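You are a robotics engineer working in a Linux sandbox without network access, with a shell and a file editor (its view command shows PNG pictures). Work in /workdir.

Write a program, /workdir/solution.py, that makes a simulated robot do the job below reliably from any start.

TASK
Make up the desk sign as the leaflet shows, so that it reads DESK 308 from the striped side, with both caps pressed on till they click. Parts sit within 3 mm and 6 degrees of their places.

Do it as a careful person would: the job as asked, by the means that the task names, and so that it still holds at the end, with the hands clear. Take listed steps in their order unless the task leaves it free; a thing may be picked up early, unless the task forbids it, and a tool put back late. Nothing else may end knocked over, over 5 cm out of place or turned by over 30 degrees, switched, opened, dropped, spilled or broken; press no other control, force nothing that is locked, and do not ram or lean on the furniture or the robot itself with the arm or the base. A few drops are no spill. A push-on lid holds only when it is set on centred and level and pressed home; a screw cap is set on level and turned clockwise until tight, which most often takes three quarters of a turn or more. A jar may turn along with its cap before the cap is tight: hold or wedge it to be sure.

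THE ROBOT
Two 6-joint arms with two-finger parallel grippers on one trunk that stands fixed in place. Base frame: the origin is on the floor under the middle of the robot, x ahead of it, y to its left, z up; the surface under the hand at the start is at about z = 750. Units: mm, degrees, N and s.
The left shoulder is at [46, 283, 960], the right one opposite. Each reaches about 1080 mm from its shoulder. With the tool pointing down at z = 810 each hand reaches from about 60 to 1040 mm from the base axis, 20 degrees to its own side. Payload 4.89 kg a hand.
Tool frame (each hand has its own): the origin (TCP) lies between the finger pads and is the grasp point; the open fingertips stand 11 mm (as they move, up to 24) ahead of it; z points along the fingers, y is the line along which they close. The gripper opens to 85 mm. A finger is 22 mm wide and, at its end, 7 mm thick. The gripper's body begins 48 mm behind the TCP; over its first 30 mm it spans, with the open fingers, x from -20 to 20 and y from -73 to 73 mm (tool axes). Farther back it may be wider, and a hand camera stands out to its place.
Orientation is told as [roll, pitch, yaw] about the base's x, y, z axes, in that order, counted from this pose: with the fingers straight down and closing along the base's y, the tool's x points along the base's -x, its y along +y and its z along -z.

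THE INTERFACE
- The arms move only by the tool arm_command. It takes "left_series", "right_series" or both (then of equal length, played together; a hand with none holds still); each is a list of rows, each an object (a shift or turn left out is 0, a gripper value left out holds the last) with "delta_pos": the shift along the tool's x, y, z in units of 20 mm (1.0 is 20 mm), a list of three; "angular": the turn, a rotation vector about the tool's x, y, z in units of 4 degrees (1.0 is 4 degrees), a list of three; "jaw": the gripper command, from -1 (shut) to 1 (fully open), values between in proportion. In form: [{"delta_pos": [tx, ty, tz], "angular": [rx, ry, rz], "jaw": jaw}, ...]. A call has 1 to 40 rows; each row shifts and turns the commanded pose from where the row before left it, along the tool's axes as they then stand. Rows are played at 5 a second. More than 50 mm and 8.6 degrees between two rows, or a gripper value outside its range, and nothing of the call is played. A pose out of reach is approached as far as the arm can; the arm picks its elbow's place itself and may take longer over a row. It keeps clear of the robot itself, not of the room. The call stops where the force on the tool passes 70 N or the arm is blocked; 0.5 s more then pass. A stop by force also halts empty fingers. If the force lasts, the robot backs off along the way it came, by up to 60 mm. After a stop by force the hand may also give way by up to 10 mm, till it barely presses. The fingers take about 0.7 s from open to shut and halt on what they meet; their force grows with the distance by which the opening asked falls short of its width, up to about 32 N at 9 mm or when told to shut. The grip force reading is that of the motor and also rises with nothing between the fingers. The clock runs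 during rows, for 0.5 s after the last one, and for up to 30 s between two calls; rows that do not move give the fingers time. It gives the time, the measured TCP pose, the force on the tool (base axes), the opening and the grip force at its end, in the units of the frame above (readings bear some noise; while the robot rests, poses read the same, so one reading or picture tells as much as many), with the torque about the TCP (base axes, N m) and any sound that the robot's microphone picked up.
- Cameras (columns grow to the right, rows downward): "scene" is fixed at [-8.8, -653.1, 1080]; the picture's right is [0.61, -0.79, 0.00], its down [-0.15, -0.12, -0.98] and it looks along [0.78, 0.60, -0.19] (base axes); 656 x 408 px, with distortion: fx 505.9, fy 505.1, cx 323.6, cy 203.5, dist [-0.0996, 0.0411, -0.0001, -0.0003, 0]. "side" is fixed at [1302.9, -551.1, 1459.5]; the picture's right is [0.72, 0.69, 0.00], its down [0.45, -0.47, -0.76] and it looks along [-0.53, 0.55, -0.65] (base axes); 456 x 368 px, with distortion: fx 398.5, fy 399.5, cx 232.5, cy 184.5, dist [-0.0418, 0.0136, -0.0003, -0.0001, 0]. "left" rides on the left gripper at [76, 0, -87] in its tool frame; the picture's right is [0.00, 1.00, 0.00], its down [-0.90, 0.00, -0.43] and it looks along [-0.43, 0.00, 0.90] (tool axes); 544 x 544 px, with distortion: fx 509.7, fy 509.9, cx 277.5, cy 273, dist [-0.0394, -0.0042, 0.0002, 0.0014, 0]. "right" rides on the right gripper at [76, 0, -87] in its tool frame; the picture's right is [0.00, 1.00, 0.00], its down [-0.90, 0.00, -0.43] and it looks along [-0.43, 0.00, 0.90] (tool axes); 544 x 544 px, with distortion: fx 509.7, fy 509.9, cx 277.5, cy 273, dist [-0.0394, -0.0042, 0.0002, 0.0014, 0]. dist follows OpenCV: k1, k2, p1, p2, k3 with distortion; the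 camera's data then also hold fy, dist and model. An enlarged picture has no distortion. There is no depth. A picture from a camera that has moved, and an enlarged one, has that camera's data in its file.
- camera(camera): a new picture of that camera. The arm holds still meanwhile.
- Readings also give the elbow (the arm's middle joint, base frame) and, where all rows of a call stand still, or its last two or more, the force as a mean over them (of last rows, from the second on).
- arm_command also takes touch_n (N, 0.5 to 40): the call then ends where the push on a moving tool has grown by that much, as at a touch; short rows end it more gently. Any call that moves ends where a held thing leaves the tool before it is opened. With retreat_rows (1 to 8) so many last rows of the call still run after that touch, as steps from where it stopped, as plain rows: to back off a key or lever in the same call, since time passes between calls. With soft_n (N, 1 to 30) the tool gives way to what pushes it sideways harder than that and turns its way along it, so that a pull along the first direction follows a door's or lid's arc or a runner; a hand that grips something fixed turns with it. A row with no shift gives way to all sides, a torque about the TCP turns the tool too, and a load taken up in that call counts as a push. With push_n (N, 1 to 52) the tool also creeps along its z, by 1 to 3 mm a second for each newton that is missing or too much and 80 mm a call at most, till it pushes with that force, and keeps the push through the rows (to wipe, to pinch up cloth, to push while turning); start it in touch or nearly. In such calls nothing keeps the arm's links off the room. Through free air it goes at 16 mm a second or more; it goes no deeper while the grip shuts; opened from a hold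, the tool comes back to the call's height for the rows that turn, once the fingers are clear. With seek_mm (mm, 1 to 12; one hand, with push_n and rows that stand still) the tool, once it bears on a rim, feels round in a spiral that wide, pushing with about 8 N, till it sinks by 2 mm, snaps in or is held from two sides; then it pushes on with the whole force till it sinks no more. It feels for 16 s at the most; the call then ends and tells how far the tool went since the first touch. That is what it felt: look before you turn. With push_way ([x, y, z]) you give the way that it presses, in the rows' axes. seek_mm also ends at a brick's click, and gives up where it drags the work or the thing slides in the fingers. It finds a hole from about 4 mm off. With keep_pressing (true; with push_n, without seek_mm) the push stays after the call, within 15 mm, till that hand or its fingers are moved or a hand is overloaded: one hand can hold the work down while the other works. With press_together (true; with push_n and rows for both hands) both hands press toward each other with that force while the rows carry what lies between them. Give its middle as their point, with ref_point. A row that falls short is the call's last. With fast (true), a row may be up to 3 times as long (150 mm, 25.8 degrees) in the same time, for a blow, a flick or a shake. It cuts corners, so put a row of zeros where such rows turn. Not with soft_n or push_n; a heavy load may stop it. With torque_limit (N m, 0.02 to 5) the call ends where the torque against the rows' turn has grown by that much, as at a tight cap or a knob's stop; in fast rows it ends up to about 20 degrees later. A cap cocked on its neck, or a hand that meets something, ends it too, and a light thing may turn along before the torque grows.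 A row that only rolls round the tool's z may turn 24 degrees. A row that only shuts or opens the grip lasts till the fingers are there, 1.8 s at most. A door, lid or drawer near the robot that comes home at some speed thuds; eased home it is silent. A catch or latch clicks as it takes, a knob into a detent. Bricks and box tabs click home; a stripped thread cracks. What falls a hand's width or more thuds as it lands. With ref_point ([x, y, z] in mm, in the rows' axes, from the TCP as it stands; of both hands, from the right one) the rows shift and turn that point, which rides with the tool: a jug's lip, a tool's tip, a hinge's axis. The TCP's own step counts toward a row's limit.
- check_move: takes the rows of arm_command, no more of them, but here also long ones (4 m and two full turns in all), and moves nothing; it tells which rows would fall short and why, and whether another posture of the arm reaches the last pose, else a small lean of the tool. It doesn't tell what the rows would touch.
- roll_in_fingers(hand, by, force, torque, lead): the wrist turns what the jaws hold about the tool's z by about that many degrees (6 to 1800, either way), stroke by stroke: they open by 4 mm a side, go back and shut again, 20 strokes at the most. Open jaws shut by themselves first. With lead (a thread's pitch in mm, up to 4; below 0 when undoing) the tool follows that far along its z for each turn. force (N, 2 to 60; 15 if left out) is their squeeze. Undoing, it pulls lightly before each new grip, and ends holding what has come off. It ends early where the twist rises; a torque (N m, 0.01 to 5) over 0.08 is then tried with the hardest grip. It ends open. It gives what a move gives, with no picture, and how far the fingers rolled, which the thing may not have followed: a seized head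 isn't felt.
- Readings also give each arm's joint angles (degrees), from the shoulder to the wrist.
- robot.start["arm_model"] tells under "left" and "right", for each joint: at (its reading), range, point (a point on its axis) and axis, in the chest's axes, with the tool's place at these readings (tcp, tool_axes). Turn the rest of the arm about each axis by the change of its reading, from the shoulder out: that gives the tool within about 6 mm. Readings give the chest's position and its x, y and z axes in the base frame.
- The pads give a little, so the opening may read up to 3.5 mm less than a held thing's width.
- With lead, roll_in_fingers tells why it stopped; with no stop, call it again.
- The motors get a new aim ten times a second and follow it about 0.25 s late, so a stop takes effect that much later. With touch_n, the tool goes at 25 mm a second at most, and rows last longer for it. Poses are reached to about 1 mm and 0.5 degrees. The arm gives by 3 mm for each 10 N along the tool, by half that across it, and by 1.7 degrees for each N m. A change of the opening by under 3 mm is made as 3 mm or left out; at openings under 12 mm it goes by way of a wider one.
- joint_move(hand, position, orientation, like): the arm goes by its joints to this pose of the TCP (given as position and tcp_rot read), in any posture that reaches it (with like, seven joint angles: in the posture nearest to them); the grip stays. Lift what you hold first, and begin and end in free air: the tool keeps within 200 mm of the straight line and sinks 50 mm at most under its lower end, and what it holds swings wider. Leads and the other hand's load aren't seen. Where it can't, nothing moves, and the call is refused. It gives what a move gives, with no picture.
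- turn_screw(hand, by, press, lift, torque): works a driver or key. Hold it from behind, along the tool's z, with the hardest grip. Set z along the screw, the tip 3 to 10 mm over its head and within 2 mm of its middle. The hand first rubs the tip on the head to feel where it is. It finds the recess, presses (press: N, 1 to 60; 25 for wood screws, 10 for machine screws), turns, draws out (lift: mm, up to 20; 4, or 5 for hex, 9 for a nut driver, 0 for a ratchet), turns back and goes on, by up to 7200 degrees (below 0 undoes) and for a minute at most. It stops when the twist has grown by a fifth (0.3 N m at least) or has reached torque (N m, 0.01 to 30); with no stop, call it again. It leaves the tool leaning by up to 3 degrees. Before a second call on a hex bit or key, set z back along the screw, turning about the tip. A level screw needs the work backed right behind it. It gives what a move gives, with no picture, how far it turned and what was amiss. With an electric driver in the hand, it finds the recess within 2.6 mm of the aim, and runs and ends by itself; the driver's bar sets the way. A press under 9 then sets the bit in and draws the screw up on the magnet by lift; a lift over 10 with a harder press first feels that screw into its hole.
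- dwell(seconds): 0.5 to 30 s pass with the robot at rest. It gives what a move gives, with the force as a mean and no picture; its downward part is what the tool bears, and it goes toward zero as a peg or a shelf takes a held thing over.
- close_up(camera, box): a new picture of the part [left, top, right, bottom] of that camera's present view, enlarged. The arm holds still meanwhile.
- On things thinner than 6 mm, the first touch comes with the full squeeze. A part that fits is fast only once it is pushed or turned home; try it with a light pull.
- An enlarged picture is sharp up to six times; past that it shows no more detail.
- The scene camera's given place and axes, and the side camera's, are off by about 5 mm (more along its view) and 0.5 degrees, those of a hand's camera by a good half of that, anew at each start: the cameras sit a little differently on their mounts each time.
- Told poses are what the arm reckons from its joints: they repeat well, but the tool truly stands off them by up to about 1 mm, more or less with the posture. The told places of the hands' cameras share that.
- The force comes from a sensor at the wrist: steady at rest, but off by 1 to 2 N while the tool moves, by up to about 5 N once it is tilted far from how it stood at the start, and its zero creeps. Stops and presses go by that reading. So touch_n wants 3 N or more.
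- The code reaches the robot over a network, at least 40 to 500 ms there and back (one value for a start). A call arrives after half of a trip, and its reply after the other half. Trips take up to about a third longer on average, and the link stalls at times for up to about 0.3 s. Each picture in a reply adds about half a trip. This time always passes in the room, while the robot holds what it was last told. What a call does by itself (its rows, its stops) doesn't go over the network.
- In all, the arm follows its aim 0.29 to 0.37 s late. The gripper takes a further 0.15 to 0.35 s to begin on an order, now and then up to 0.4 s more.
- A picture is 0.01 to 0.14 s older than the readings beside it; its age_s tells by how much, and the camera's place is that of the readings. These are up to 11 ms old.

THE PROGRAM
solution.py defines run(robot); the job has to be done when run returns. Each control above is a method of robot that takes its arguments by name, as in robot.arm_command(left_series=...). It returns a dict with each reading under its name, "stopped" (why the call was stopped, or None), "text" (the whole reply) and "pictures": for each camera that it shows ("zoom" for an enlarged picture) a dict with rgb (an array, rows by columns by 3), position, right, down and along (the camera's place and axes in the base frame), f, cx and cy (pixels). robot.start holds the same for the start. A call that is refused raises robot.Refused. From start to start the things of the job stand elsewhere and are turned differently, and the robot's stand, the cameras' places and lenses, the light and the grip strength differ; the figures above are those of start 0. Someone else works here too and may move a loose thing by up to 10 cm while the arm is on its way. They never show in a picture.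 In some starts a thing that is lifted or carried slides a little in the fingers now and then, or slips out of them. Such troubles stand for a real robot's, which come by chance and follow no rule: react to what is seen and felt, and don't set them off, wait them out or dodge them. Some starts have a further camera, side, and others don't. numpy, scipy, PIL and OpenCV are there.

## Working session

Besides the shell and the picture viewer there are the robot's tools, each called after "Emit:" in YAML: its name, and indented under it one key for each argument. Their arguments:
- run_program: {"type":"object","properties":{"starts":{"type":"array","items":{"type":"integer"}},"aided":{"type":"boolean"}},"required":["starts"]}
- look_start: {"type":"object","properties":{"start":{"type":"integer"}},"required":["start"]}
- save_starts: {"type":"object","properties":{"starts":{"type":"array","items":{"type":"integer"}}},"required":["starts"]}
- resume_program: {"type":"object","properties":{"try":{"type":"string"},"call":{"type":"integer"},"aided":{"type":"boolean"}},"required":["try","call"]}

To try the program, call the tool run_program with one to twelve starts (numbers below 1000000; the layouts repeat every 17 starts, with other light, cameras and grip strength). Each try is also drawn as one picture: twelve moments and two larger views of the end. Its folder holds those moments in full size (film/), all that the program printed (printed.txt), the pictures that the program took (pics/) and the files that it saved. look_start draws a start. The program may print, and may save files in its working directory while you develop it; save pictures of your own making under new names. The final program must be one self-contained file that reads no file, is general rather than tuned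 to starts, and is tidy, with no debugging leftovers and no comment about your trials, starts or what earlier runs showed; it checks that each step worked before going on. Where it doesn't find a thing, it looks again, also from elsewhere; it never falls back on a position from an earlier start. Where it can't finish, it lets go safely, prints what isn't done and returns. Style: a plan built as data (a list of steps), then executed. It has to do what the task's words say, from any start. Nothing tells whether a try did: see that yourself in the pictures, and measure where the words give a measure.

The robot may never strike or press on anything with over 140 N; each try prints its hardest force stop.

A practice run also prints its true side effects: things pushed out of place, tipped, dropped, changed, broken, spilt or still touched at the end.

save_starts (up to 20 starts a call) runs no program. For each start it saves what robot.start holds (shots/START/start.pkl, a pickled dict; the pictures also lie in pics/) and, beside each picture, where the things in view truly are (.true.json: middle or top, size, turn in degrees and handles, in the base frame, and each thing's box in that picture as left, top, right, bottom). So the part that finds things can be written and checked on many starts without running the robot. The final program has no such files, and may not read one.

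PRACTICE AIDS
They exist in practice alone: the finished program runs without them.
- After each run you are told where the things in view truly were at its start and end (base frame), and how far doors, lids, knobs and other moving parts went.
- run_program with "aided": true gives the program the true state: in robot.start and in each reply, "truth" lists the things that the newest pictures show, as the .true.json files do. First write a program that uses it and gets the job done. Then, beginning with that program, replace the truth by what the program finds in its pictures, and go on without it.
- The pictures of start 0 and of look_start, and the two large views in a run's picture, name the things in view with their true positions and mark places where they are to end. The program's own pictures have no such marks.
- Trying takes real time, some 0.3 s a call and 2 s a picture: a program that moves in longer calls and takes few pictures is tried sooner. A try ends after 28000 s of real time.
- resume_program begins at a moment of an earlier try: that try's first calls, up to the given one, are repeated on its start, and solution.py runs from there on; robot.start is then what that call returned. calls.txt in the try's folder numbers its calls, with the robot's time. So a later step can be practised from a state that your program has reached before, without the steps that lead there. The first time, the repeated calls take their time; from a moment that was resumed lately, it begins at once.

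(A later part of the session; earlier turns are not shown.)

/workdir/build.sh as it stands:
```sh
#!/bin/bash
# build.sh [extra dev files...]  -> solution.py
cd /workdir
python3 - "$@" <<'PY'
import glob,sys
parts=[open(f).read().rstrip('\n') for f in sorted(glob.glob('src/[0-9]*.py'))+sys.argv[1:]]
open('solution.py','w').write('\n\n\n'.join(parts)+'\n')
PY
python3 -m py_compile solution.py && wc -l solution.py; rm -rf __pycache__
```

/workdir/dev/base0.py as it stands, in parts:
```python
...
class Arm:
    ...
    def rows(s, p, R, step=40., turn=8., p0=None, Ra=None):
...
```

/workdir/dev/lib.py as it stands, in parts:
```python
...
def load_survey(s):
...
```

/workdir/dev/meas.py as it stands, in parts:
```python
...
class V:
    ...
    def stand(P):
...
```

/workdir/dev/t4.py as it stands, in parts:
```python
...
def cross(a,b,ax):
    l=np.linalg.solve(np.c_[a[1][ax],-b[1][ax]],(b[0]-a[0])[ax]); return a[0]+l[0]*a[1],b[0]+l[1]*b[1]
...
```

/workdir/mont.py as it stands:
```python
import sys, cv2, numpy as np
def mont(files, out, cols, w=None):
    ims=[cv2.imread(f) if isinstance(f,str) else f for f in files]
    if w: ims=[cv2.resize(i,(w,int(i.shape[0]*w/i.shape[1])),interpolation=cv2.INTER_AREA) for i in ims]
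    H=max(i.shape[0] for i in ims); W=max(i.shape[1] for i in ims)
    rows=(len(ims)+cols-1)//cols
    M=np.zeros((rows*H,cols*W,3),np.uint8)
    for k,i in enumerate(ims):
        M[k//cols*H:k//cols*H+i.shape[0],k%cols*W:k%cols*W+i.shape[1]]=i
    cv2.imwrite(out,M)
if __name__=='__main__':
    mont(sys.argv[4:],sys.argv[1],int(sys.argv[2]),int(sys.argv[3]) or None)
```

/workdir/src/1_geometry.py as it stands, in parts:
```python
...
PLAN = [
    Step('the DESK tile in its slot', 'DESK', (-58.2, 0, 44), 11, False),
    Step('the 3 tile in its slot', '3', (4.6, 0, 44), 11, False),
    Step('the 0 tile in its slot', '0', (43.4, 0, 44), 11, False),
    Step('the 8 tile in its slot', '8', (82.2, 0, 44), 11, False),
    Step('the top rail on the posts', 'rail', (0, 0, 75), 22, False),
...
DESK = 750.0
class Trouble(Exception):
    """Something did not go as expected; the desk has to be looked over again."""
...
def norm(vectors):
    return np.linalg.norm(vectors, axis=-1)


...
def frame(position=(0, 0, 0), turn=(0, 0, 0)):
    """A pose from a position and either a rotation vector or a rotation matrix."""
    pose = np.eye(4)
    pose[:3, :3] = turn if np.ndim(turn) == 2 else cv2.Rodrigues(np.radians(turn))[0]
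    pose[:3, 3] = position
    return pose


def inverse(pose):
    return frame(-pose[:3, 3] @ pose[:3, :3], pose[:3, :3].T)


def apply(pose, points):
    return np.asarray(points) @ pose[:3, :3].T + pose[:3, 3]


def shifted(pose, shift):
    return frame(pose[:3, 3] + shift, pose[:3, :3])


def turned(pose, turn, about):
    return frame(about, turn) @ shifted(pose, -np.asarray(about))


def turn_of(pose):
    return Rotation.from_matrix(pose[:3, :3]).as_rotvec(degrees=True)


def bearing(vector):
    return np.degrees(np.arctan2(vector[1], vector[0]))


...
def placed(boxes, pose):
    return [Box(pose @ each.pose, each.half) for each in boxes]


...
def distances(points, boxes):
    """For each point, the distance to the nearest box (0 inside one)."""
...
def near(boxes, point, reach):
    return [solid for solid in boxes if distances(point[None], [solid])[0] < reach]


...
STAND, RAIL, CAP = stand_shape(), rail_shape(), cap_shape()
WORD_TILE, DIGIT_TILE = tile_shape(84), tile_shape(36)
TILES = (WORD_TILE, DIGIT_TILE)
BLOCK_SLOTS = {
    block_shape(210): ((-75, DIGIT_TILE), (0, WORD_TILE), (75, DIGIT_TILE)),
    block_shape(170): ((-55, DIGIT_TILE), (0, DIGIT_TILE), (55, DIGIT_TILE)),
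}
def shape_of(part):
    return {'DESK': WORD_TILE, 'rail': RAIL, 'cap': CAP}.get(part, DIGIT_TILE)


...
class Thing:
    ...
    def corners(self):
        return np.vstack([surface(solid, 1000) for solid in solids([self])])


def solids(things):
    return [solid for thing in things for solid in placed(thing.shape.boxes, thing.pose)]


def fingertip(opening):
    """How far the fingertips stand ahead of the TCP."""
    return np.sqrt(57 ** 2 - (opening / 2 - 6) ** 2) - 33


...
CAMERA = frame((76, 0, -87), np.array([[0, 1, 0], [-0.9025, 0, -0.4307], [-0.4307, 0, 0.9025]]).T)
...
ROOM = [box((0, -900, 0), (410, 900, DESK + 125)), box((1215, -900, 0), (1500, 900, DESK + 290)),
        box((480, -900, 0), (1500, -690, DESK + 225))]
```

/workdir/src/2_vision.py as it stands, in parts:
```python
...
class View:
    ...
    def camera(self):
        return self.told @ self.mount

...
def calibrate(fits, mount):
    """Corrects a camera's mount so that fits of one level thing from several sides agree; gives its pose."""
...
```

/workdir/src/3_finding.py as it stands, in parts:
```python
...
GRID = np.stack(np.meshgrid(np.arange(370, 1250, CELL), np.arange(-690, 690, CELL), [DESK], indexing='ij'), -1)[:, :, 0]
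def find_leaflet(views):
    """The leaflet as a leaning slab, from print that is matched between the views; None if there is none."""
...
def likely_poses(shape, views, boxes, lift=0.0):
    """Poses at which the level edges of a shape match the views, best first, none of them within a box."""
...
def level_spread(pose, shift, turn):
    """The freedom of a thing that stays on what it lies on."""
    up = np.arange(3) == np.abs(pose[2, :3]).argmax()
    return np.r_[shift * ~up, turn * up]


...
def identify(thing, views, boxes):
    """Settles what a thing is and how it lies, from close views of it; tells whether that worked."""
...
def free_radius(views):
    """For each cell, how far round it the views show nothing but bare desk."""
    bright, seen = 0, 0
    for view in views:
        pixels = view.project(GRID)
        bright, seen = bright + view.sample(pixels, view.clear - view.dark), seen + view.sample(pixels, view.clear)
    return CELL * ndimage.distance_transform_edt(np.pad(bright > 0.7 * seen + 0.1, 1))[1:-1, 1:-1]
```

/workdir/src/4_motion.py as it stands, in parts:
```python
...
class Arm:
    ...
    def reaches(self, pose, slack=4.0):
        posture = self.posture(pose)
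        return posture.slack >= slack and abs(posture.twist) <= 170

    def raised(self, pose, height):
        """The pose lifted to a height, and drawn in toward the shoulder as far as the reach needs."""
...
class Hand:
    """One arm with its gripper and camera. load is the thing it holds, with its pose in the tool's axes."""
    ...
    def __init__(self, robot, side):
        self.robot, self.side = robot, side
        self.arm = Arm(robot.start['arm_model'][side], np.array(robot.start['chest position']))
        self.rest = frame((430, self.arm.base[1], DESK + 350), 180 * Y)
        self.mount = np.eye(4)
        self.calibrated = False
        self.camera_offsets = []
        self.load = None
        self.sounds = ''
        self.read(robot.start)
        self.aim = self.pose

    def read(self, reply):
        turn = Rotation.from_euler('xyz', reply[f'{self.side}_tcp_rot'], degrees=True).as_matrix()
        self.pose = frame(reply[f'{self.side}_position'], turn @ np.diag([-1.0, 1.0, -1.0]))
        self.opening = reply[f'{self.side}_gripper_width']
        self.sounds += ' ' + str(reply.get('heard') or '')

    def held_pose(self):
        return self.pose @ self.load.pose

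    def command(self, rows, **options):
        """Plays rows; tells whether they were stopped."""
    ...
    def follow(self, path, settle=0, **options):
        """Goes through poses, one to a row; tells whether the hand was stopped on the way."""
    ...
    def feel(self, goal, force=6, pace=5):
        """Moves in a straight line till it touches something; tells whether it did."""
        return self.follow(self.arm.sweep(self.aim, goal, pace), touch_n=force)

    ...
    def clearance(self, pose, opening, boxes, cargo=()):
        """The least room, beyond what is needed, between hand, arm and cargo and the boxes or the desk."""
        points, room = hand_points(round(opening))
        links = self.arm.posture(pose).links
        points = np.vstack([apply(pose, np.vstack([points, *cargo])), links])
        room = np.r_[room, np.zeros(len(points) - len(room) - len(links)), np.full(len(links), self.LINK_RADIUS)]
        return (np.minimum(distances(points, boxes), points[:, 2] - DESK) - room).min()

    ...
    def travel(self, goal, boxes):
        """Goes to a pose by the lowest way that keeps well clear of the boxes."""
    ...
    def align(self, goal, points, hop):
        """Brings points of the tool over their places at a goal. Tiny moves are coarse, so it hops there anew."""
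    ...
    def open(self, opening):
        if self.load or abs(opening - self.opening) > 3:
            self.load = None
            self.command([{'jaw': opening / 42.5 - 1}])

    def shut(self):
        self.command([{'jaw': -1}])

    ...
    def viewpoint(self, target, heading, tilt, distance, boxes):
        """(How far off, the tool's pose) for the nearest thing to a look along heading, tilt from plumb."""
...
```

```bash
cd /workdir && cat > src/5_planning.py <<'EOF'
# ---------------------------------------------------------------------------------------------------
# Choosing a hand and a grip
# ---------------------------------------------------------------------------------------------------

# start, end: the part's poses; grip: the tool's pose in the part's axes; opening: the jaws' before they shut.
Move = namedtuple('Move', 'hand start end grip opening')

STAND_OFF = 55
RELEASE = 12


def alike(shape, pose):
    """The poses that come to the same for a part."""
    if shape is CAP and abs(pose[2, 2]) < 0.9:
        return [pose]
    return [pose @ frame(turn=angle * Z) for angle in range(0, 360, {CAP: 30, RAIL: 180}.get(shape, 360))]


def grip_width(shape, grip):
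    return 2 * shape.half @ np.abs(grip[:3, 1])


def place_pads(shape, axes, poses, boxes):
    """The grip with these tool axes whose pads cover the part best and touch nothing else at any of its poses."""
    half = np.abs(axes.T) @ shape.half
    tips = np.array(list(itertools.product(np.arange(-12, 13, 2.0), [0], np.arange(-half[2], 11, 0.5))))
    extent = (0, 0, 6.5) if shape is CAP else np.minimum(shape.half - 0.5, 30) * (np.abs(axes[:, 1]) < 0.5)
    patch = np.array(list(itertools.product(*(np.linspace(-each, each, 13 if each else 1) for each in extent)))) @ axes
    weights = np.exp(-(norm(patch) / 16) ** 2)
    inside = np.minimum(11 - np.abs(patch[:, 0] - tips[:, :1]), 3 * (tips[:, 2:] - patch[:, 2]))
    cover = np.sqrt(np.maximum(inside, 0) / 11) @ weights / weights.sum() - 0.001 * np.abs(tips[:, 0])
    outline = [(0, 0)] + [(side * 11, -back) for side in (-1, 1) for back in (0, 12, 24)] + [(-15, -37), (15, -37)]
    rim = np.array([(x, side * (half[1] + out), z) for x, z in outline for side in (-1, 1) for out in (0, 12)])
    points = (tips[:, None] + rim).reshape(-1, 3) @ axes.T
    for pose in poses:
        there = apply(pose, points)
        room = np.minimum(distances(there, near(boxes, pose[:3, 3], 70)) - 0.5, there[:, 2] - DESK)
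        cover[room.reshape(len(tips), -1).min(axis=1) < 1.4] = 0
    if cover.max() < (0.1 if shape is CAP else 0.02):
        return None
    return frame(axes @ (tips[cover.argmax()] - fingertip(2 * half[1]) * Z), axes)


def workable(hand, pose, width, opening, boxes):
    """Whether a hand can get to a pose and away from it, both with open jaws and with the part in them."""
    stages = [(pose, opening), (pose, width), (shifted(pose, 15 * Z), width), (shifted(pose, 40 * Z), width),
              (pose @ frame(-0.4 * STAND_OFF * Z), opening), (pose @ frame(-STAND_OFF * Z), opening)]
    return all(hand.arm.reaches(stage) and hand.clearance(stage, jaws, boxes) > 0 for stage, jaws in stages)


def strain(hand, pose):
    """How awkward a tool pose is: leaning, stretched or wound up."""
    posture = hand.arm.posture(pose)
    if pose[2, 2] > -0.45 or posture.slack < 0 or abs(posture.twist) > 168 or posture.links[:, 2].min() < DESK + 70:
        return np.inf
    return np.degrees(np.arccos(min(-pose[2, 2], 1))) + 0.4 * max(0, 25 - posture.slack) + 0.02 * abs(posture.twist)


def plan_move(hands, thing, ends, boxes):
    """The least awkward way to bring a thing to one of the poses in one grip; None if there is none."""
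    shape, options = thing.shape, []
    starts = alike(shape, thing.pose) if shape is CAP else [thing.pose]
    for hand, closing, angle in itertools.product(hands, (Y, -Y, X, -X, Z, -Z), range(0, 360, 5)):
        level = [end for end in ends if abs(end[2, :3] @ closing) < 0.1 and (closing[1] or end[2, 3] < DESK + 43)]
        if not level or shape.half @ np.abs(closing) > 35 or (shape is CAP and not closing[1]):
            continue
        across = np.roll(closing, 1)
        axes = frame(turn=angle * closing)[:3, :3] @ np.array([across, closing, np.cross(across, closing)]).T
        rough = frame(-16 * axes[:, 2], axes)
        picks, places = ([(strain(hand, pose @ rough), pose) for pose in poses if pose[2, :3] @ axes[:, 2] < -0.45]
                         for poses in (starts, level))
        options += [(a + b + 0.02 * max(a, b) ** 1.5, hand, start, end, axes)
                    for (a, start), (b, end) in itertools.product(picks, places) if a + b < np.inf]
    for _, hand, start, end, axes in sorted(options, key=lambda option: option[0])[:400]:
        grip = place_pads(shape, axes, (start, end), boxes)
        if grip is None:
            continue
        width = grip_width(shape, grip)
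        if workable(hand, end @ grip, width, width + RELEASE, boxes):
            for opening in (width + 24, width + 9):
                if workable(hand, start @ grip, width, opening, boxes):
                    return Move(hand, start, end, grip, opening)
    return None


def free_places(shape, free, boxes, beside):
    """A few places on the bare desk with room round them, within reach of both hands and not far from a point."""
    cells, free = GRID[::8, ::8].reshape(-1, 3), free[::8, ::8].ravel()
    room = np.minimum(free, distances(cells, boxes)) - shape.half.max()
    merit = np.minimum(room, 80) - 0.15 * norm(cells - (680, 0, DESK)) - 0.05 * norm(cells - beside)
    merit[room < 10] = -np.inf
    for _ in range(4):
        if merit.max() > -np.inf:
            yield cells[merit.argmax()]
            merit[norm(cells - cells[merit.argmax()]) < 100] = -np.inf


def desk_poses(shape, up, place):
    """The part resting at a place with one of its axes up, at various headings."""
    across = np.roll(up, 1)
    axes = np.array([across, np.cross(up, across), up])
    return [frame(place + shape.half @ np.abs(up) * Z, heading * Z) @ frame(turn=axes) for heading in range(0, 360, 30)]


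def upward(pose):
    """The part's axis that points most nearly up."""
    return max((X, Y, Z, -X, -Y, -Z), key=lambda axis: pose[2, :3] @ axis)


def plan_halt(hands, thing, free, boxes):
    """A move to a free place that leaves a thing upright, else a quarter turn from upright, else as it lies."""
    places = list(free_places(thing.shape, free, boxes, thing.position))
    for up, place in itertools.product((Z, X, -X, upward(thing.pose)), places):
        move = plan_move(hands, thing, desk_poses(thing.shape, up, place), boxes)
        if move:
            return move
    return None
EOF
python3 - <<'EOF'
p='/workdir/src/4_motion.py'; s=open(p).read()
s=s.replace("self.rest = frame((430, self.arm.base[1], DESK + 350), 180 * Y)","self.rest = frame((330, 1.15 * self.arm.base[1], DESK + 380), 180 * Y)")
open(p,'w').write(s)
EOF
cat >> dev/lib.py <<'EOF'
NAMES={'word tile':'DESK','number three tile':'3','number zero tile':'0','number eight tile':'8','number five tile':'5','number six tile':'6','top rail':'rail','post cap':'cap'}
def truth_things(T):
    th=[]
    for t in T:
        P=frame(t['centre'],t['yaw']*Z)
        if t['name'] in NAMES: th.append(Thing(shape_of(NAMES[t['name']]),shifted(P,-.25*Z*(t['name']=='post cap')),NAMES[t['name']]))
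        if t['name']=='sign stand': th.append(Thing(STAND,shifted(P,-45*Z),'stand'))
        if t['name']=='word tile': th.append(Thing(list(BLOCK_SLOTS)[0],shifted(P,-34*Z),'block'))
        if t['name']=='number zero tile': th.append(Thing(list(BLOCK_SLOTS)[1],P@frame((-55,0,-34)),'block'))
    return th
def fake_hands(s=0):
    class R: pass
    r=R(); r.start=pickle.load(open(f'/workdir/shots/{s}/start.pkl','rb'))
    return [Hand(r,'left'),Hand(r,'right')]
def lean(p): return round(np.degrees(np.arccos(min(1,-p[2,2]))))
EOF
cat > dev/t6.py <<'EOF'
from lib import *
import time
H=fake_hands()
for s in range(17):
    vs,M,T=load_survey(s); th=truth_things(T); leaf=find_leaflet(vs); th.append(leaf)
    S=[t for t in th if t.label=='stand'][0]; out=[]; t0=time.time()
    for st in PLAN:
        seat=S.pose@frame(st.seat)
        t=min([t for t in th if t.label==st.part],key=lambda t:norm(t.position-seat[:3,3]))
        B=ROOM+solids([o for o in th if o is not t])
        m=plan_move(H,t,alike(t.shape,seat),B); pre=''
        if m is None:
            m=plan_halt(H,t,free_radius(vs),B)
            if m: pre=f'HALT({m.hand.side[0]}{lean(m.start@m.grip)} {m.end[:2,3]})'; t.pose=m.end; m=plan_move(H,t,alike(t.shape,seat),B)
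        out.append(f"{st.part}:{pre}"+(f"{m.hand.side[0]}{lean(m.end@m.grip)}/{m.hand.arm.posture(m.start@m.grip).twist:.0f},{m.hand.arm.posture(m.end@m.grip).twist:.0f}"+(str((m.grip@[0,0,24,1])[[0,2]].round(1)) if s==0 or lean(m.end@m.grip)>10 else '') if m else 'NONE')); t.pose=seat
    print(s,' '.join(out),round(time.time()-t0,1))
EOF
cd dev; python3 t6.py
```

```text
0 DESK:r0/-79,-22[ -0.  -10.6] 3:r0/-84,-24[ -0.  -10.6] 0:l0/-84,-76[ -0.  -10.6] 8:l0/-76,-79[ -0.  -10.6] rail:r0/-68,-24[ 0.  -5.5] cap:l0/-3,-5[-0.  -5.8] cap:r0/9,2[ 0.  -5.8] 0.9
1 DESK:r0/95,74 3:r0/90,67 0:l0/100,19 8:r0/-27,-121 rail:l0/-80,20 cap:r0/7,-10 cap:r0/-10,-4 0.9
2 DESK:r0/73,-32 3:r0/68,-29 0:l0/97,-69 8:l0/105,-66 rail:r30/-79,-31[-6.9 -0. ] cap:r0/7,-4 cap:l0/12,-5 0.9
3 DESK:r0/82,87 3:r0/76,83 0:HALT(l0 [594. 110.])r0/65,80 8:l35/61,42[6.4 8.3] rail:r0/-35,83 cap:r0/26,0 cap:r0/0,-15 1.6
4 DESK:HALT(r0 [578.  94.])NONE 3:HALT(r0 [562.  14.])NONE 0:NONE 8:HALT(l10 [594.  94.])NONE rail:HALT(r25 [642. 302.])NONE cap:HALT(l45 [690.  -2.])NONE cap:NONE 92.3
5 DESK:r0/76,24 3:r5/72,23 0:l5/117,-16 8:l10/126,-15 rail:l0/-27,-16 cap:r0/-4,-4 cap:l20/12,16[ 5. -2.] 1.1
6 DESK:r0/76,-97 3:r0/71,-93 0:l0/-86,40 8:l0/-79,42 rail:l0/-83,38 cap:l0/6,3 cap:l0/3,14 0.9
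7 DESK:r10/-116,2 3:r0/-117,2 0:l10/-63,-38 8:l0/-53,-38 rail:r0/-76,2 cap:r25/-5,2[-5.  -1.2] cap:r0/-15,2 1.0
8 DESK:r5/-87,-20 3:r0/-91,-21 0:l0/-111,-63 8:l0/-104,-66 rail:l0/-72,-61 cap:r15/-5,-19[ 2.8 -2.9] cap:l5/5,-8 0.9
9 DESK:HALT(r0 [594. -82.])NONE 3:r0/-84,7 0:l0/-80,-33 8:l0/-71,-35 rail:r0/23,7 cap:HALT(r5 [642.  -2.])NONE cap:r0/-5,8 6.3
10 DESK:NONE 3:NONE 0:l0/-68,72 8:l0/-61,75 rail:l0/85,68 cap:l0/-8,1 cap:l0/1,-13 58.7
11 DESK:r0/-122,-41 3:r0/-126,-44 0:l0/-86,-92 8:l0/-79,-96 rail:r0/54,-43 cap:r5/9,-9 cap:l0/10,-8 0.9
12 DESK:r10/-69,20 3:r0/-72,21 0:l0/-64,-19 8:l0/-57,-20 rail:l0/70,-18 cap:r25/-15,-12[ 5.  -1.2] cap:r0/4,-6 0.8
13 DESK:r0/88,-80 3:r5/85,-77 0:l10/-102,72 8:HALT(l0 [562.  30.])r20/66,-76[4.1 0.3] rail:r5/-65,-77 cap:r0/-8,7 cap:l0/11,13 1.9
14 DESK:HALT(r0 [ 642. -178.])NONE 3:HALT(r5 [ 658. -146.])NONE 0:NONE 8:HALT(l20 [562. 158.])NONE rail:HALT(r0 [ 658. -306.])NONE cap:NONE cap:NONE 113.5
15 DESK:r0/-93,-1 3:r0/-100,-1 0:HALT(l0 [546.  78.])r0/-115,-1 8:HALT(l0 [546.  78.])r0/-115,-1 rail:r0/-43,-1 cap:r10/3,-1 cap:r0/7,-1 2.2
16 DESK:r0/53,-43 3:r0/49,-39 0:l0/52,-84 8:l0/59,-81 rail:l5/78,-89 cap:r0/-15,14 cap:l0/-6,11 0.9
```

```bash
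cd /workdir && cat > src/6_job.py <<'EOF'
# ---------------------------------------------------------------------------------------------------
# The job
# ---------------------------------------------------------------------------------------------------

# Where each hand looks the desk over from: x, y to its own side, height above the desk, pitch ahead.
LOOKOUTS = ((770, 130, 350, 0), (770, 410, 350, 0), (600, 410, 370, 30),
            (520, 410, 430, 0), (520, 130, 430, 0), (600, 130, 370, 30))

# Shifts along and across the stand that are tried in turn where a part does not go in.
PROBES = ((0, 0), (1.3, 0), (-1.3, 0), (0, 1.3), (0, -1.3), (2.6, 0), (-2.6, 0),
          (1.3, 1.3), (-1.3, -1.3), (1.3, -1.3), (-1.3, 1.3))

TRIES = 10


class Job:
    """What is known of the desk, and the actions on it. One hand works while the other rests."""

    def __init__(self, robot):
        self.hands = [Hand(robot, 'left'), Hand(robot, 'right')]
        self.stand = None
        self.things = []
        self.seated = []
        self.clicked = []
        self.free = None
        self.surveys = 0
        self.stale = True

    def seat(self, step):
        return self.stand.pose @ frame(step.seat)

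    def sign(self):
        return [self.stand] + [Thing(shape_of(step.part), self.seat(step)) for step in self.seated] if self.stand else []

    def obstacles(self, but=None):
        return ROOM + solids(thing for thing in self.sign() + self.things if thing is not but)

    def undone(self):
        return [step for step in PLAN if step not in (self.clicked if step.clicks else self.seated)]

    def park(self, hands):
        for hand in hands:
            if norm(hand.pose[:3, 3] - hand.rest[:3, 3]) > 20:
                hand.travel(hand.rest, self.obstacles())

    def go(self, hand, pose):
        self.park(other for other in self.hands if other is not hand)
        hand.travel(pose, self.obstacles())

    # ----- Looking -----

    def circle(self, hands, thing, headings, tilt, distance):
        """Views of a thing from several headings, by the hand that gets there best."""
        middle, boxes = thing.corners.mean(axis=0), self.obstacles()
        tours = [(hand, [hand.viewpoint(middle, heading, tilt, distance, boxes) for heading in headings]) for hand in hands]
        hand, tour = min(tours, key=lambda each: sum(min(off, 150) for off, _ in each[1])
                         + 0.05 * norm(middle - each[0].arm.base))
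        views = []
        for _, pose in tour:
            if pose is not None:
                self.go(hand, pose)
                if not hand.load:
                    hand.open(85)
                views.append(hand.look(thing.corners))
        return views

    def overview(self):
        """Views of the whole desk, from other places each time."""
        aside = 45 * min(self.surveys, 1) * frame(turn=137 * self.surveys * Z)[:3, 0]
        self.surveys += 1
        views = []
        for hand in self.hands:
            for x, y, height, pitch in LOOKOUTS:
                pose = frame(aside + (x, y * np.sign(hand.arm.base[1]), DESK), (180 - pitch) * Y)
                self.go(hand, hand.arm.raised(pose, DESK + height))
                hand.open(85)
                views.append(hand.look())
        return views

    def sight_stand(self, hands, guess):
        """Looks at the stand from four sides; the first time, that also trues the camera. Gives its pose or None."""
        self.stand = Thing(STAND, guess)
        ahead = bearing(self.stand.position - hands[0].arm.base)
        views = self.circle(hands, self.stand, ahead + np.array([-135, -45, 45, 135]), 32, 320)
        boxes = solids(self.sign()[1:] + self.things)
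        fits = [fit(STAND, guess, [view], (12, 12, 8, 0, 0, 3), boxes) for view in views]
        fits = [each for each in fits if each.support > 0.55 and each.weakest > 0.45]
        if len(fits) < 3:
            return None
        for hand in hands:
            if not hand.calibrated:
                hand.calibrated = True
                return calibrate(fits, hand.mount)
        return fit(STAND, frame(np.r_[fits[0].pose[:2, 3], DESK], fits[0].pose[:3, :3]), views, (3, 3, 0, 0, 0, 1), boxes).pose

    def find_stand(self, views):
        for guess in likely_poses(STAND, views, solids(self.things))[:3]:
            for hands in [[hand] for hand in self.hands if not hand.calibrated] or [self.hands]:
                guess = None if guess is None else self.sight_stand(hands, guess)
            if guess is not None:
                self.stand.pose = guess
                return
        raise Trouble('the stand was not found')

    def survey(self):
        """Finds everything on the desk anew."""
        views = self.overview()
        leaflet = find_leaflet(views)
        self.things = [leaflet] if leaflet else []
        self.find_stand(views)
        for find in (find_blocks, find_rail, find_spots):
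            if find is not find_rail or all(step.part != 'rail' for step in self.seated):
                self.things += find(views, solids(self.sign() + self.things))
        self.free = free_radius(views)
        self.stale = False

    def examine(self, thing):
        """Looks at a thing from three sides to learn what it is and just how it lies."""
        heading = bearing(thing.position)
        if thing.shape in TILES and abs(thing.pose[2, 1]) < 0.7:
            heading = bearing(thing.pose[:3, 1])
        spread = 50 if thing.label else 100
        views = self.circle(self.hands, thing, heading + spread * np.arange(-1, 2), 42, 230 + thing.shape.half.max())
        return bool(views) and identify(thing, views, self.obstacles(but=thing))

    def find(self, step):
        """The part for a step, freshly examined. A tile whose print is hidden is taken if no other is left."""
        shape, seat = shape_of(step.part), self.seat(step)[:3, 3]
        likely = [thing for thing in self.things if thing.label in (step.part, '') or thing.shape is shape]
        for thing in sorted(likely, key=lambda each: (each.label != step.part, each.label, norm(each.position - seat))):
            expected = thing.label == step.part
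            if not self.examine(thing):
                if expected:
                    raise Trouble(f'the {step.part} is not where it was')
                likely.remove(thing)
            elif thing.label == step.part:
                return thing
        for thing in likely:
            if thing.shape is shape and not thing.label:
                return thing
        raise Trouble(f'the {step.part} was not found')

    def check_stand(self, hand):
        """Takes the stand's pose afresh with the hand that holds a part, turned much as it will be over it."""
        along = (hand.aim @ CAMERA)[:3, 2]
        aim = Thing(STAND, self.stand.pose @ frame(-50 * Y))
        views = self.circle([hand], aim, [bearing(along)], max(25, np.degrees(np.arccos(-along[2]))), 300)

    def sits(self, step):
        """Whether a part is seen in its place on the stand."""
        part = Thing(shape_of(step.part), self.seat(step))
        across = bearing(self.stand.pose[:3, 1] * np.sign(self.stand.pose[:3, 1] @ self.stand.position))
        views = self.circle(self.hands, self.stand, (across - 25, across + 25), 48, 300)
        others = solids(self.things) + solids(Thing(shape_of(each.part), self.seat(each)) for each in self.seated if each != step)
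        self.track_stand(views, others + solids([part]))
        found = fit(part.shape, self.seat(step), views, (3, 3, 4, 2, 2, 1), others + solids([self.stand]))
        error = inverse(self.seat(step)) @ found.pose
        return found.support > 0.45 and norm(error[:3, 3]) < 2.5 and norm(turn_of(error)[:2]) < 5

    def track_stand(self, views, boxes):
        found = fit(STAND, self.stand.pose, views, (5, 5, 0, 0, 0, 2), boxes)
        if found.support < 0.5 or found.weakest < 0.4:
            raise Trouble('the stand is not where it was')
        self.stand.pose = found.pose

    # ----- Handling -----

    def pick(self, move, thing):
        hand, shape, boxes = move.hand, thing.shape, self.obstacles(but=thing)
        thing.pose = move.start
        for back in (3.2 * STAND_OFF, STAND_OFF) if shape is RAIL else (STAND_OFF,):
            self.go(hand, hand.arm.raised(thing.pose @ move.grip @ frame((0.45 * (back - STAND_OFF), 0, -back)), DESK))
            hand.open(85 if back > STAND_OFF else move.opening)
            spread = level_spread(thing.pose, 4, 0 if shape is CAP else 2)
            found = fit(shape, thing.pose, [hand.look(thing.corners)], spread, boxes)
            if found.support < 0.4:
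                raise Trouble(f'the {thing.label} is not where it was')
            thing.pose = found.pose
        grasp = thing.pose @ move.grip
        hand.move(grasp @ frame(-(STAND_OFF - 8) * Z))
        if hand.feel(grasp, force=7):
            hand.move(hand.aim @ frame(-STAND_OFF * Z))
            raise Trouble(f'the fingers met something on the way to the {thing.label}')
        hand.follow([], settle=1)
        before = hand.pose
        hand.shut()
        if not -3.5 < hand.opening - grip_width(shape, move.grip) < 2 or hand.opening < 2:
            self.let_go(hand, move.opening)
            raise Trouble(f'the fingers did not close on the {thing.label}')
        held = inverse(before) @ thing.pose
        held = turned(held, np.degrees(np.cross((held @ move.grip)[:3, 1], Y)), held[:3, 3])
        hand.load = Thing(shape, shifted(held, -held[1, 3] * Y), thing.label or 'tile')
        self.things.remove(thing)
        hand.move(shifted(hand.aim, 30 * Z))

    def let_go(self, hand, opening):
        hand.open(opening)
        hand.move(hand.aim @ frame(-STAND_OFF * Z))

    def set_down(self, hand, pose):
        """Stands the load on the desk, feeling for it."""
        load, goal = hand.load, pose @ inverse(hand.load.pose)
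        self.go(hand, shifted(goal, 40 * Z))
        if not hand.feel(shifted(goal, 4 * Z), force=4):
            hand.feel(shifted(goal, -3 * Z), force=3, pace=1)
        thing = Thing(load.shape, frame(np.r_[hand.held_pose()[:2, 3], pose[2, 3]], pose[:3, :3]), load.label.replace('tile', ''))
        self.let_go(hand, hand.opening + RELEASE)
        self.things.append(thing)

    def insert(self, hand, step, end):
        """Lowers the load into its place, trying a little to the side where it lands on a rim."""
        within = inverse(self.stand.pose) @ end @ inverse(hand.load.pose)
        along = (self.stand.pose @ within @ CAMERA)[:3, 2]
        _, lookout = hand.viewpoint(apply(self.stand.pose, (0, -50, 20)), bearing(along),
                                    max(25, np.degrees(np.arccos(-along[2]))), 300, self.obstacles())
        if lookout is None:
            raise Trouble('the stand cannot be seen')
        self.go(hand, lookout)
        self.track_stand([hand.look()], solids(self.sign()[1:] + self.things) + placed(solids([hand.load]), hand.pose))
        goal = self.stand.pose @ within
        half = hand.load.shape.half
        feet = apply(hand.load.pose, [(-half[0], 0, -half[2]), (half[0], 0, -half[2])])
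        self.go(hand, hand.arm.raised(goal, goal[2, 3] + step.depth + 30))
        for probe in PROBES:
            aim = shifted(goal, self.stand.pose[:3, :2] @ probe)
            above = shifted(aim, (step.depth + 3) * Z)
            if not hand.feel(above):
                hand.align(above, feet, 5 * above[:3, 1] + 3 * Z)
                hand.feel(shifted(aim, -4 * Z), force=8, pace=1.5)
            if hand.pose[2, 3] - goal[2, 3] < 2.5:
                self.let_go(hand, hand.opening + RELEASE)
                return
            hand.move(shifted(hand.aim, max(5, above[2, 3] + 3 - hand.aim[2, 3]) * Z))
        raise Trouble(f'the {step.part} does not go in')

    def press(self, step):
        """Presses a cap with the shut fingertips, harder each time, till it clicks."""
        top = apply(self.seat(step), CAP.half[2] * Z)
        boxes = self.obstacles()
        options = []
        for hand, lean, heading in itertools.product(self.hands, range(0, 45, 3), (0, 180)):
            axes = frame(turn=bearing(top - hand.arm.base) * Z) @ frame(turn=(180 - lean) * Y) @ frame(turn=heading * Z)
            pose = shifted(axes, top + 14 * Z) @ frame(-fingertip(0) * Z)
            if hand.arm.reaches(pose, 8) and hand.clearance(pose, 0, boxes) > 0:
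                options.append((strain(hand, pose), hand, pose))
        if not options:
            raise Trouble('the cap is out of reach')
        _, hand, above = min(options, key=lambda option: option[0])
        self.go(hand, shifted(above, 15 * Z))
        hand.shut()
        hand.sounds = ''
        hand.feel(shifted(above, -18 * Z), force=5, pace=2.5)
        for force in (15, 30, 42, 52, 52):
            if not hand.clicked():
                hand.command([{}] * 8, push_n=force, push_way=(-hand.pose[2, :3]).tolist())
        hand.aim = hand.pose
        hand.move(shifted(above, 15 * Z))
        if not hand.clicked():
            raise Trouble('the cap did not click')
        self.clicked.append(step)

    def advance(self, step):
        """Does the next thing that a step needs."""
        if step in self.seated:
            self.press(step)
            return
        thing = self.find(step)
        boxes = self.obstacles(but=thing)
        move = plan_move(self.hands, thing, alike(thing.shape, self.seat(step)), boxes) if thing.label else None
        if move:
            self.pick(move, thing)
            move.hand.sounds = ''
            self.insert(move.hand, step, move.end)
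            clicked = move.hand.clicked()
            self.seated.append(step)
            if not self.sits(step):
                self.seated.remove(step)
                raise Trouble(f'the {step.part} is not in its place')
            if clicked:
                self.clicked.append(step)
            return
        move = plan_halt(self.hands, thing, self.free, boxes)
        if not move:
            raise Trouble(f'the {step.part} cannot be gripped where it is')
        self.pick(move, thing)
        self.set_down(move.hand, move.end)

    def unload(self):
        """Puts whatever a hand still holds on a free place of the desk."""
        for hand in self.hands:
            if hand.load:
                shape, boxes = hand.load.shape, self.obstacles()
                poses = [pose for place in free_places(shape, self.free, boxes, hand.pose[:3, 3])
                         for pose in desk_poses(shape, upward(hand.held_pose()), place)]
                self.set_down(hand, min(poses, key=lambda pose: strain(hand, pose @ inverse(hand.load.pose))))

    def work(self):
        tries = dict.fromkeys(PLAN, 0)
        while self.undone() and tries[self.undone()[0]] < TRIES:
            step = self.undone()[0]
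            tries[step] += 1
            try:
                if self.stale:
                    self.unload()
                    self.survey()
                self.advance(step)
            except Trouble as trouble:
                print(f'{step.name}: {trouble}')
                self.stale = True
        self.unload()
        self.park(self.hands)


def run(robot):
    job = Job(robot)
    job.work()
    print('Not done: ' + ', '.join(step.name for step in job.undone()) if job.undone() else 'The sign is made up.')
EOF
python3 - <<'EOF'
p='/workdir/src/4_motion.py'; s=open(p).read()
s=s.replace('''    def held_pose(self):''','''    def clicked(self):
        return 'snap' in self.sounds or 'click' in self.sounds

    def held_pose(self):''')
open(p,'w').write(s)
p='/workdir/src/6_job.py'; s=open(p).read()
s=s[:s.index('    def check_stand')]+s[s.index('    def sits'):]
open(p,'w').write(s)
EOF
cat > dev/harness.py <<'EOF'
# ---- dev harness (not part of the final program) ----
import sys, time, pickle, traceback, os
np.set_printoptions(suppress=True, precision=1, linewidth=200)
_LOG=open('log.txt','w',buffering=1)
def log(*a): print(*a,file=_LOG)
def ps(p): return f"{p[:3,3].round(1)}{Rotation.from_matrix(p[:3,:3]).as_euler('ZYX',degrees=True).round(1)}"
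_S=dict(n=0,truth={},job=None,views=[],clock=0,notes=[])
def note(*a):
    log('NOTE',*a); _S['notes'].append(f"{_S['clock']:.0f}s "+' '.join(map(str,a)))
class Proxy:
    def __init__(s,r): s.r=r; s.start=r.start; s.Refused=r.Refused
    def tr(s,r):
        T=r.get('truth') or []
        for t in T:
            k=(tuple(t['centre']),t.get('yaw'),t.get('tilt'))
            old=_S['truth'].setdefault(t['name'],[])
            if k not in old[-2:]:
                old.append(k); log('      TRUE',t['name'],*k)
    def arm_command(s,**k):
        _S['n']+=1
        r=s.r.arm_command(**k); side='left' if 'left_series' in k else 'right'; rows=k[side+'_series']; _S['clock']=r['clock']
        o={a:b for a,b in k.items() if 'series' not in a and a!='push_way'}
        log(f"    #{_S['n']} t{r['clock']} {side[0]} n{len(rows)}",o or '',rows[0].get('jaw',''),r[side+'_position'],r[side+'_tcp_rot'],'F',r[side+'_wrist_force'],'w',r[side+'_gripper_width'],r[side+'_grip_force'],(r['stopped'] or '')[:70],r.get('heard') or '')
        if r.get('heard') and r['heard']!='snap': note('heard',r['heard'])
        s.tr(r); return r
    def close_up(s,**k):
        _S['n']+=1
        r=s.r.close_up(**k); _S['pic']=r['pictures']['zoom']; s.tr(r); return r
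    def __getattr__(s,n): return getattr(s.r,n)
_look=Hand.look
def look(self,*a,**k):
    v=_look(self,*a,**k); v.n=_S['n']; log(f"    #{v.n} PIC {self.side} f{v.focal:.0f}")
    _S['views'].append(dict(n=v.n,side=self.side,pic={a:b for a,b in _S['pic'].items() if a!='rgb'},pose=self.pose,opening=self.opening,load=None if not self.load else (self.load.label,self.load.pose)))
    return v
Hand.look=look
_names={STAND:'STAND',RAIL:'RAIL',CAP:'CAP',WORD_TILE:'WORD',DIGIT_TILE:'DIGIT'}
_fit=fit; _S['fits']=[]
def fit(shape,pose,views,spread,boxes=()):
    f=_fit(shape,pose,views,spread,boxes); d=inverse(pose)@f.pose
    log(f"   fit{len(_S['fits'])}",_names.get(shape,'BLOCK'),[v.n for v in views][:4],ps(f.pose),'d',d[:3,3],turn_of(d),f'sup {f.support:.2f} {f.weakest:.2f} n',sum(len(t.points) for t in f.traces))
    _S['fits'].append((_names.get(shape,'BLOCK'),pose,[v.n for v in views],spread,[tuple(b) for b in boxes]))
    return f
def _show(a):
    if isinstance(a,Thing): return f'<{_names.get(a.shape,"")} {a.label} {ps(a.pose)}>'
    if isinstance(a,Step): return a.name
    if isinstance(a,Hand): return a.side
    if isinstance(a,Move): return f'move({a.hand.side} grip {ps(a.grip)} to {ps(a.end)})'
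    if isinstance(a,np.ndarray) and a.shape==(4,4): return ps(a)
    if isinstance(a,(bool,np.bool_,float,int)): return str(a)
    return ''
def _wrap(name):
    f=getattr(Job,name)
    def g(self,*a,**k):
        _S['job']=self; log('>>',name,*map(_show,a)); t=time.process_time()
        try: r=f(self,*a,**k)
        except Trouble as e:
            if not hasattr(e,'seen'): e.seen=1; note('TROUBLE in',name,e)
            raise
        log('<<',name,_show(r),*(map(_show,a) if name=='examine' else ()),f'cpu {time.process_time()-t:.1f}')
        if name=='survey':
            for t in self.things: log('   thing',_show(t),t.shape.half)
            for h in self.hands: log('   mount',h.mount[:3,3],turn_of(h.mount))
        if name=='set_down': note('set_down')
        return r
    setattr(Job,name,g)
for _n in ('survey','examine','pick','insert','sits','press','set_down','advance','unload','regauge','inspect','lower'):
    if hasattr(Job,_n): _wrap(_n)
_run=run
def run(robot):
    try: _run(Proxy(robot))
    except Exception: note('CRASH',traceback.format_exc())
    j=_S['job']
    pickle.dump(dict(views=_S['views'],fits=_S['fits'],mounts={h.side:h.mount for h in j.hands}),open('dump.pkl','wb'))
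    open('notes.txt','w').write('\n'.join(_S['notes']+[f"END {_S['clock']}s undone {len(j.undone())}"])+'\n')
EOF
sed -i 's/^TRIES = 10/TRIES = 4/' src/6_job.py; ./build.sh dev/harness.py
```

```text
1480 solution.py
```

Emit:
run_program:
  starts: [17,18,21]
  aided: true

```text
start 17: the program ran to its end; ended at 1069 s after 367 calls; force stops 0; side effects: none; picture: runs/016_start17/film.png
truly, at the start (base frame, mm): sign stand middle [661.0, 11.0, 795.0], turned -131.0 degrees; word tile middle [944.0, -287.0, 784.0], turned -101.0 degrees; number three tile middle [930.0, -361.0, 784.0], turned -101.0 degrees; number zero tile middle [834.0, 150.0, 784.0], turned -106.0 degrees; number eight tile middle [865.0, 256.0, 784.0], turned -106.0 degrees; top rail middle [705.0, -308.0, 757.0], turned 66.0 degrees; post cap middle [847.0, 1.0, 758.0], turned -76.0 degrees; post cap middle [820.0, -116.0, 758.0], turned -11.0 degrees; number five tile middle [849.0, 203.0, 784.0], turned -106.0 degrees; slotted block middle [849.0, 203.0, 759.0], turned -106.0 degrees
truly, at the end (base frame, mm): sign stand middle [661.0, 11.0, 795.0], turned -131.0 degrees; word tile middle [944.0, -287.0, 784.0], turned -101.0 degrees; number three tile middle [930.0, -361.0, 784.0], turned -101.0 degrees; number zero tile middle [834.0, 150.0, 784.0], turned -106.0 degrees; number eight tile middle [865.0, 256.0, 784.0], turned -106.0 degrees; top rail middle [705.0, -308.0, 757.0], turned 66.0 degrees; post cap middle [847.0, 1.0, 758.0], turned -76.0 degrees; post cap middle [820.0, -116.0, 758.0], turned -11.0 degrees
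solution.py:1465: UserWarning: Gimbal lock detected. Setting third angle to zero since it is not possible to uniquely determine all angles.
  log('<<',name,_show(r),*(map(_show,a) if name=='examine' else ()),f'cpu {time.process_time()-t:.1f}')
the DESK tile in its slot: the DESK cannot be gripped where it is
the DESK tile in its slot: the DESK was not found
the DESK tile in its slot: the DESK is not where it was
the DESK tile in its slot: the DESK cannot be gripped where it is
Not done: the DESK tile in its slot, the 3 tile in its slot, the 0 tile in its slot, the 8 tile in its slot, the top rail on the posts, the left cap pressed on, the right cap pressed on

start 18: the program ran to its end; ended at 619 s after 253 calls; force stops 0; side effects: none; picture: runs/016_start18/film.png
truly, at the start (base frame, mm): sign stand middle [527.0, -291.0, 795.0], turned -68.0 degrees; word tile middle [891.0, -411.0, 784.0], turned -104.0 degrees; number three tile middle [873.0, -484.0, 784.0], turned -104.0 degrees; number zero tile middle [630.0, 113.0, 784.0], turned -116.0 degrees; number eight tile middle [678.0, 212.0, 784.0], turned -116.0 degrees; top rail middle [795.0, 7.0, 757.0], turned -120.0 degrees; post cap middle [777.0, -195.0, 758.0], turned 0.0 degrees; post cap middle [843.0, -198.0, 758.0], turned 122.0 degrees; number five tile middle [654.0, 163.0, 784.0], turned -116.0 degrees; slotted block middle [654.0, 163.0, 759.0], turned -116.0 degrees
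truly, at the end (base frame, mm): sign stand middle [527.0, -291.0, 795.0], turned -68.0 degrees; word tile middle [891.0, -411.0, 784.0], turned -104.0 degrees; number three tile middle [873.0, -484.0, 784.0], turned -104.0 degrees; number zero tile middle [630.0, 113.0, 784.0], turned -116.0 degrees; number eight tile middle [678.0, 212.0, 784.0], turned -116.0 degrees; top rail middle [795.0, 7.0, 757.0], turned -120.0 degrees; post cap middle [777.0, -195.0, 758.0], turned 0.0 degrees; post cap middle [843.0, -198.0, 758.0], turned 122.0 degrees
the DESK tile in its slot: the DESK is not where it was
the DESK tile in its slot: the DESK was not found
the DESK tile in its slot: the DESK is not where it was
the DESK tile in its slot: the DESK is not where it was
Not done: the DESK tile in its slot, the 3 tile in its slot, the 0 tile in its slot, the 8 tile in its slot, the top rail on the posts, the left cap pressed on, the right cap pressed on

start 21: the program ran to its end; ended at 854 s after 320 calls; force stops 0; side effects: none; picture: runs/016_start21/film.png
truly, at the start (base frame, mm): sign stand middle [891.0, 24.0, 795.0], turned 110.0 degrees; word tile middle [932.0, -282.0, 784.0], turned -107.0 degrees; number three tile middle [910.0, -354.0, 784.0], turned -107.0 degrees; number zero tile middle [893.0, 222.0, 784.0], turned -77.0 degrees; number eight tile middle [869.0, 330.0, 784.0], turned -77.0 degrees; top rail middle [688.0, 16.0, 757.0], turned -111.0 degrees; post cap middle [800.0, -342.0, 758.0], turned -28.0 degrees; post cap middle [728.0, -132.0, 758.0], turned 118.0 degrees; slotted block middle [932.0, -282.0, 759.0], turned -107.0 degrees; number six tile middle [954.0, -211.0, 784.0], turned -107.0 degrees
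truly, at the end (base frame, mm): sign stand middle [891.0, 24.0, 795.0], turned 110.0 degrees; word tile middle [563.0, 47.0, 778.0], turned -150.0 degrees; number three tile middle [921.0, -357.0, 784.0], turned -107.0 degrees; number zero tile middle [893.0, 222.0, 784.0], turned -77.0 degrees; number eight tile middle [869.0, 330.0, 784.0], turned -77.0 degrees; top rail middle [688.0, 16.0, 757.0], turned -111.0 degrees; post cap middle [800.0, -342.0, 758.0], turned -28.0 degrees; post cap middle [728.0, -132.0, 758.0], turned 118.0 degrees
the DESK tile in its slot: the DESK cannot be gripped where it is
the DESK tile in its slot: the DESK is not where it was
the DESK tile in its slot: the DESK is not where it was
Not done: the DESK tile in its slot, the 3 tile in its slot, the 0 tile in its slot, the 8 tile in its slot, the top rail on the posts, the left cap pressed on, the right cap pressed on
```

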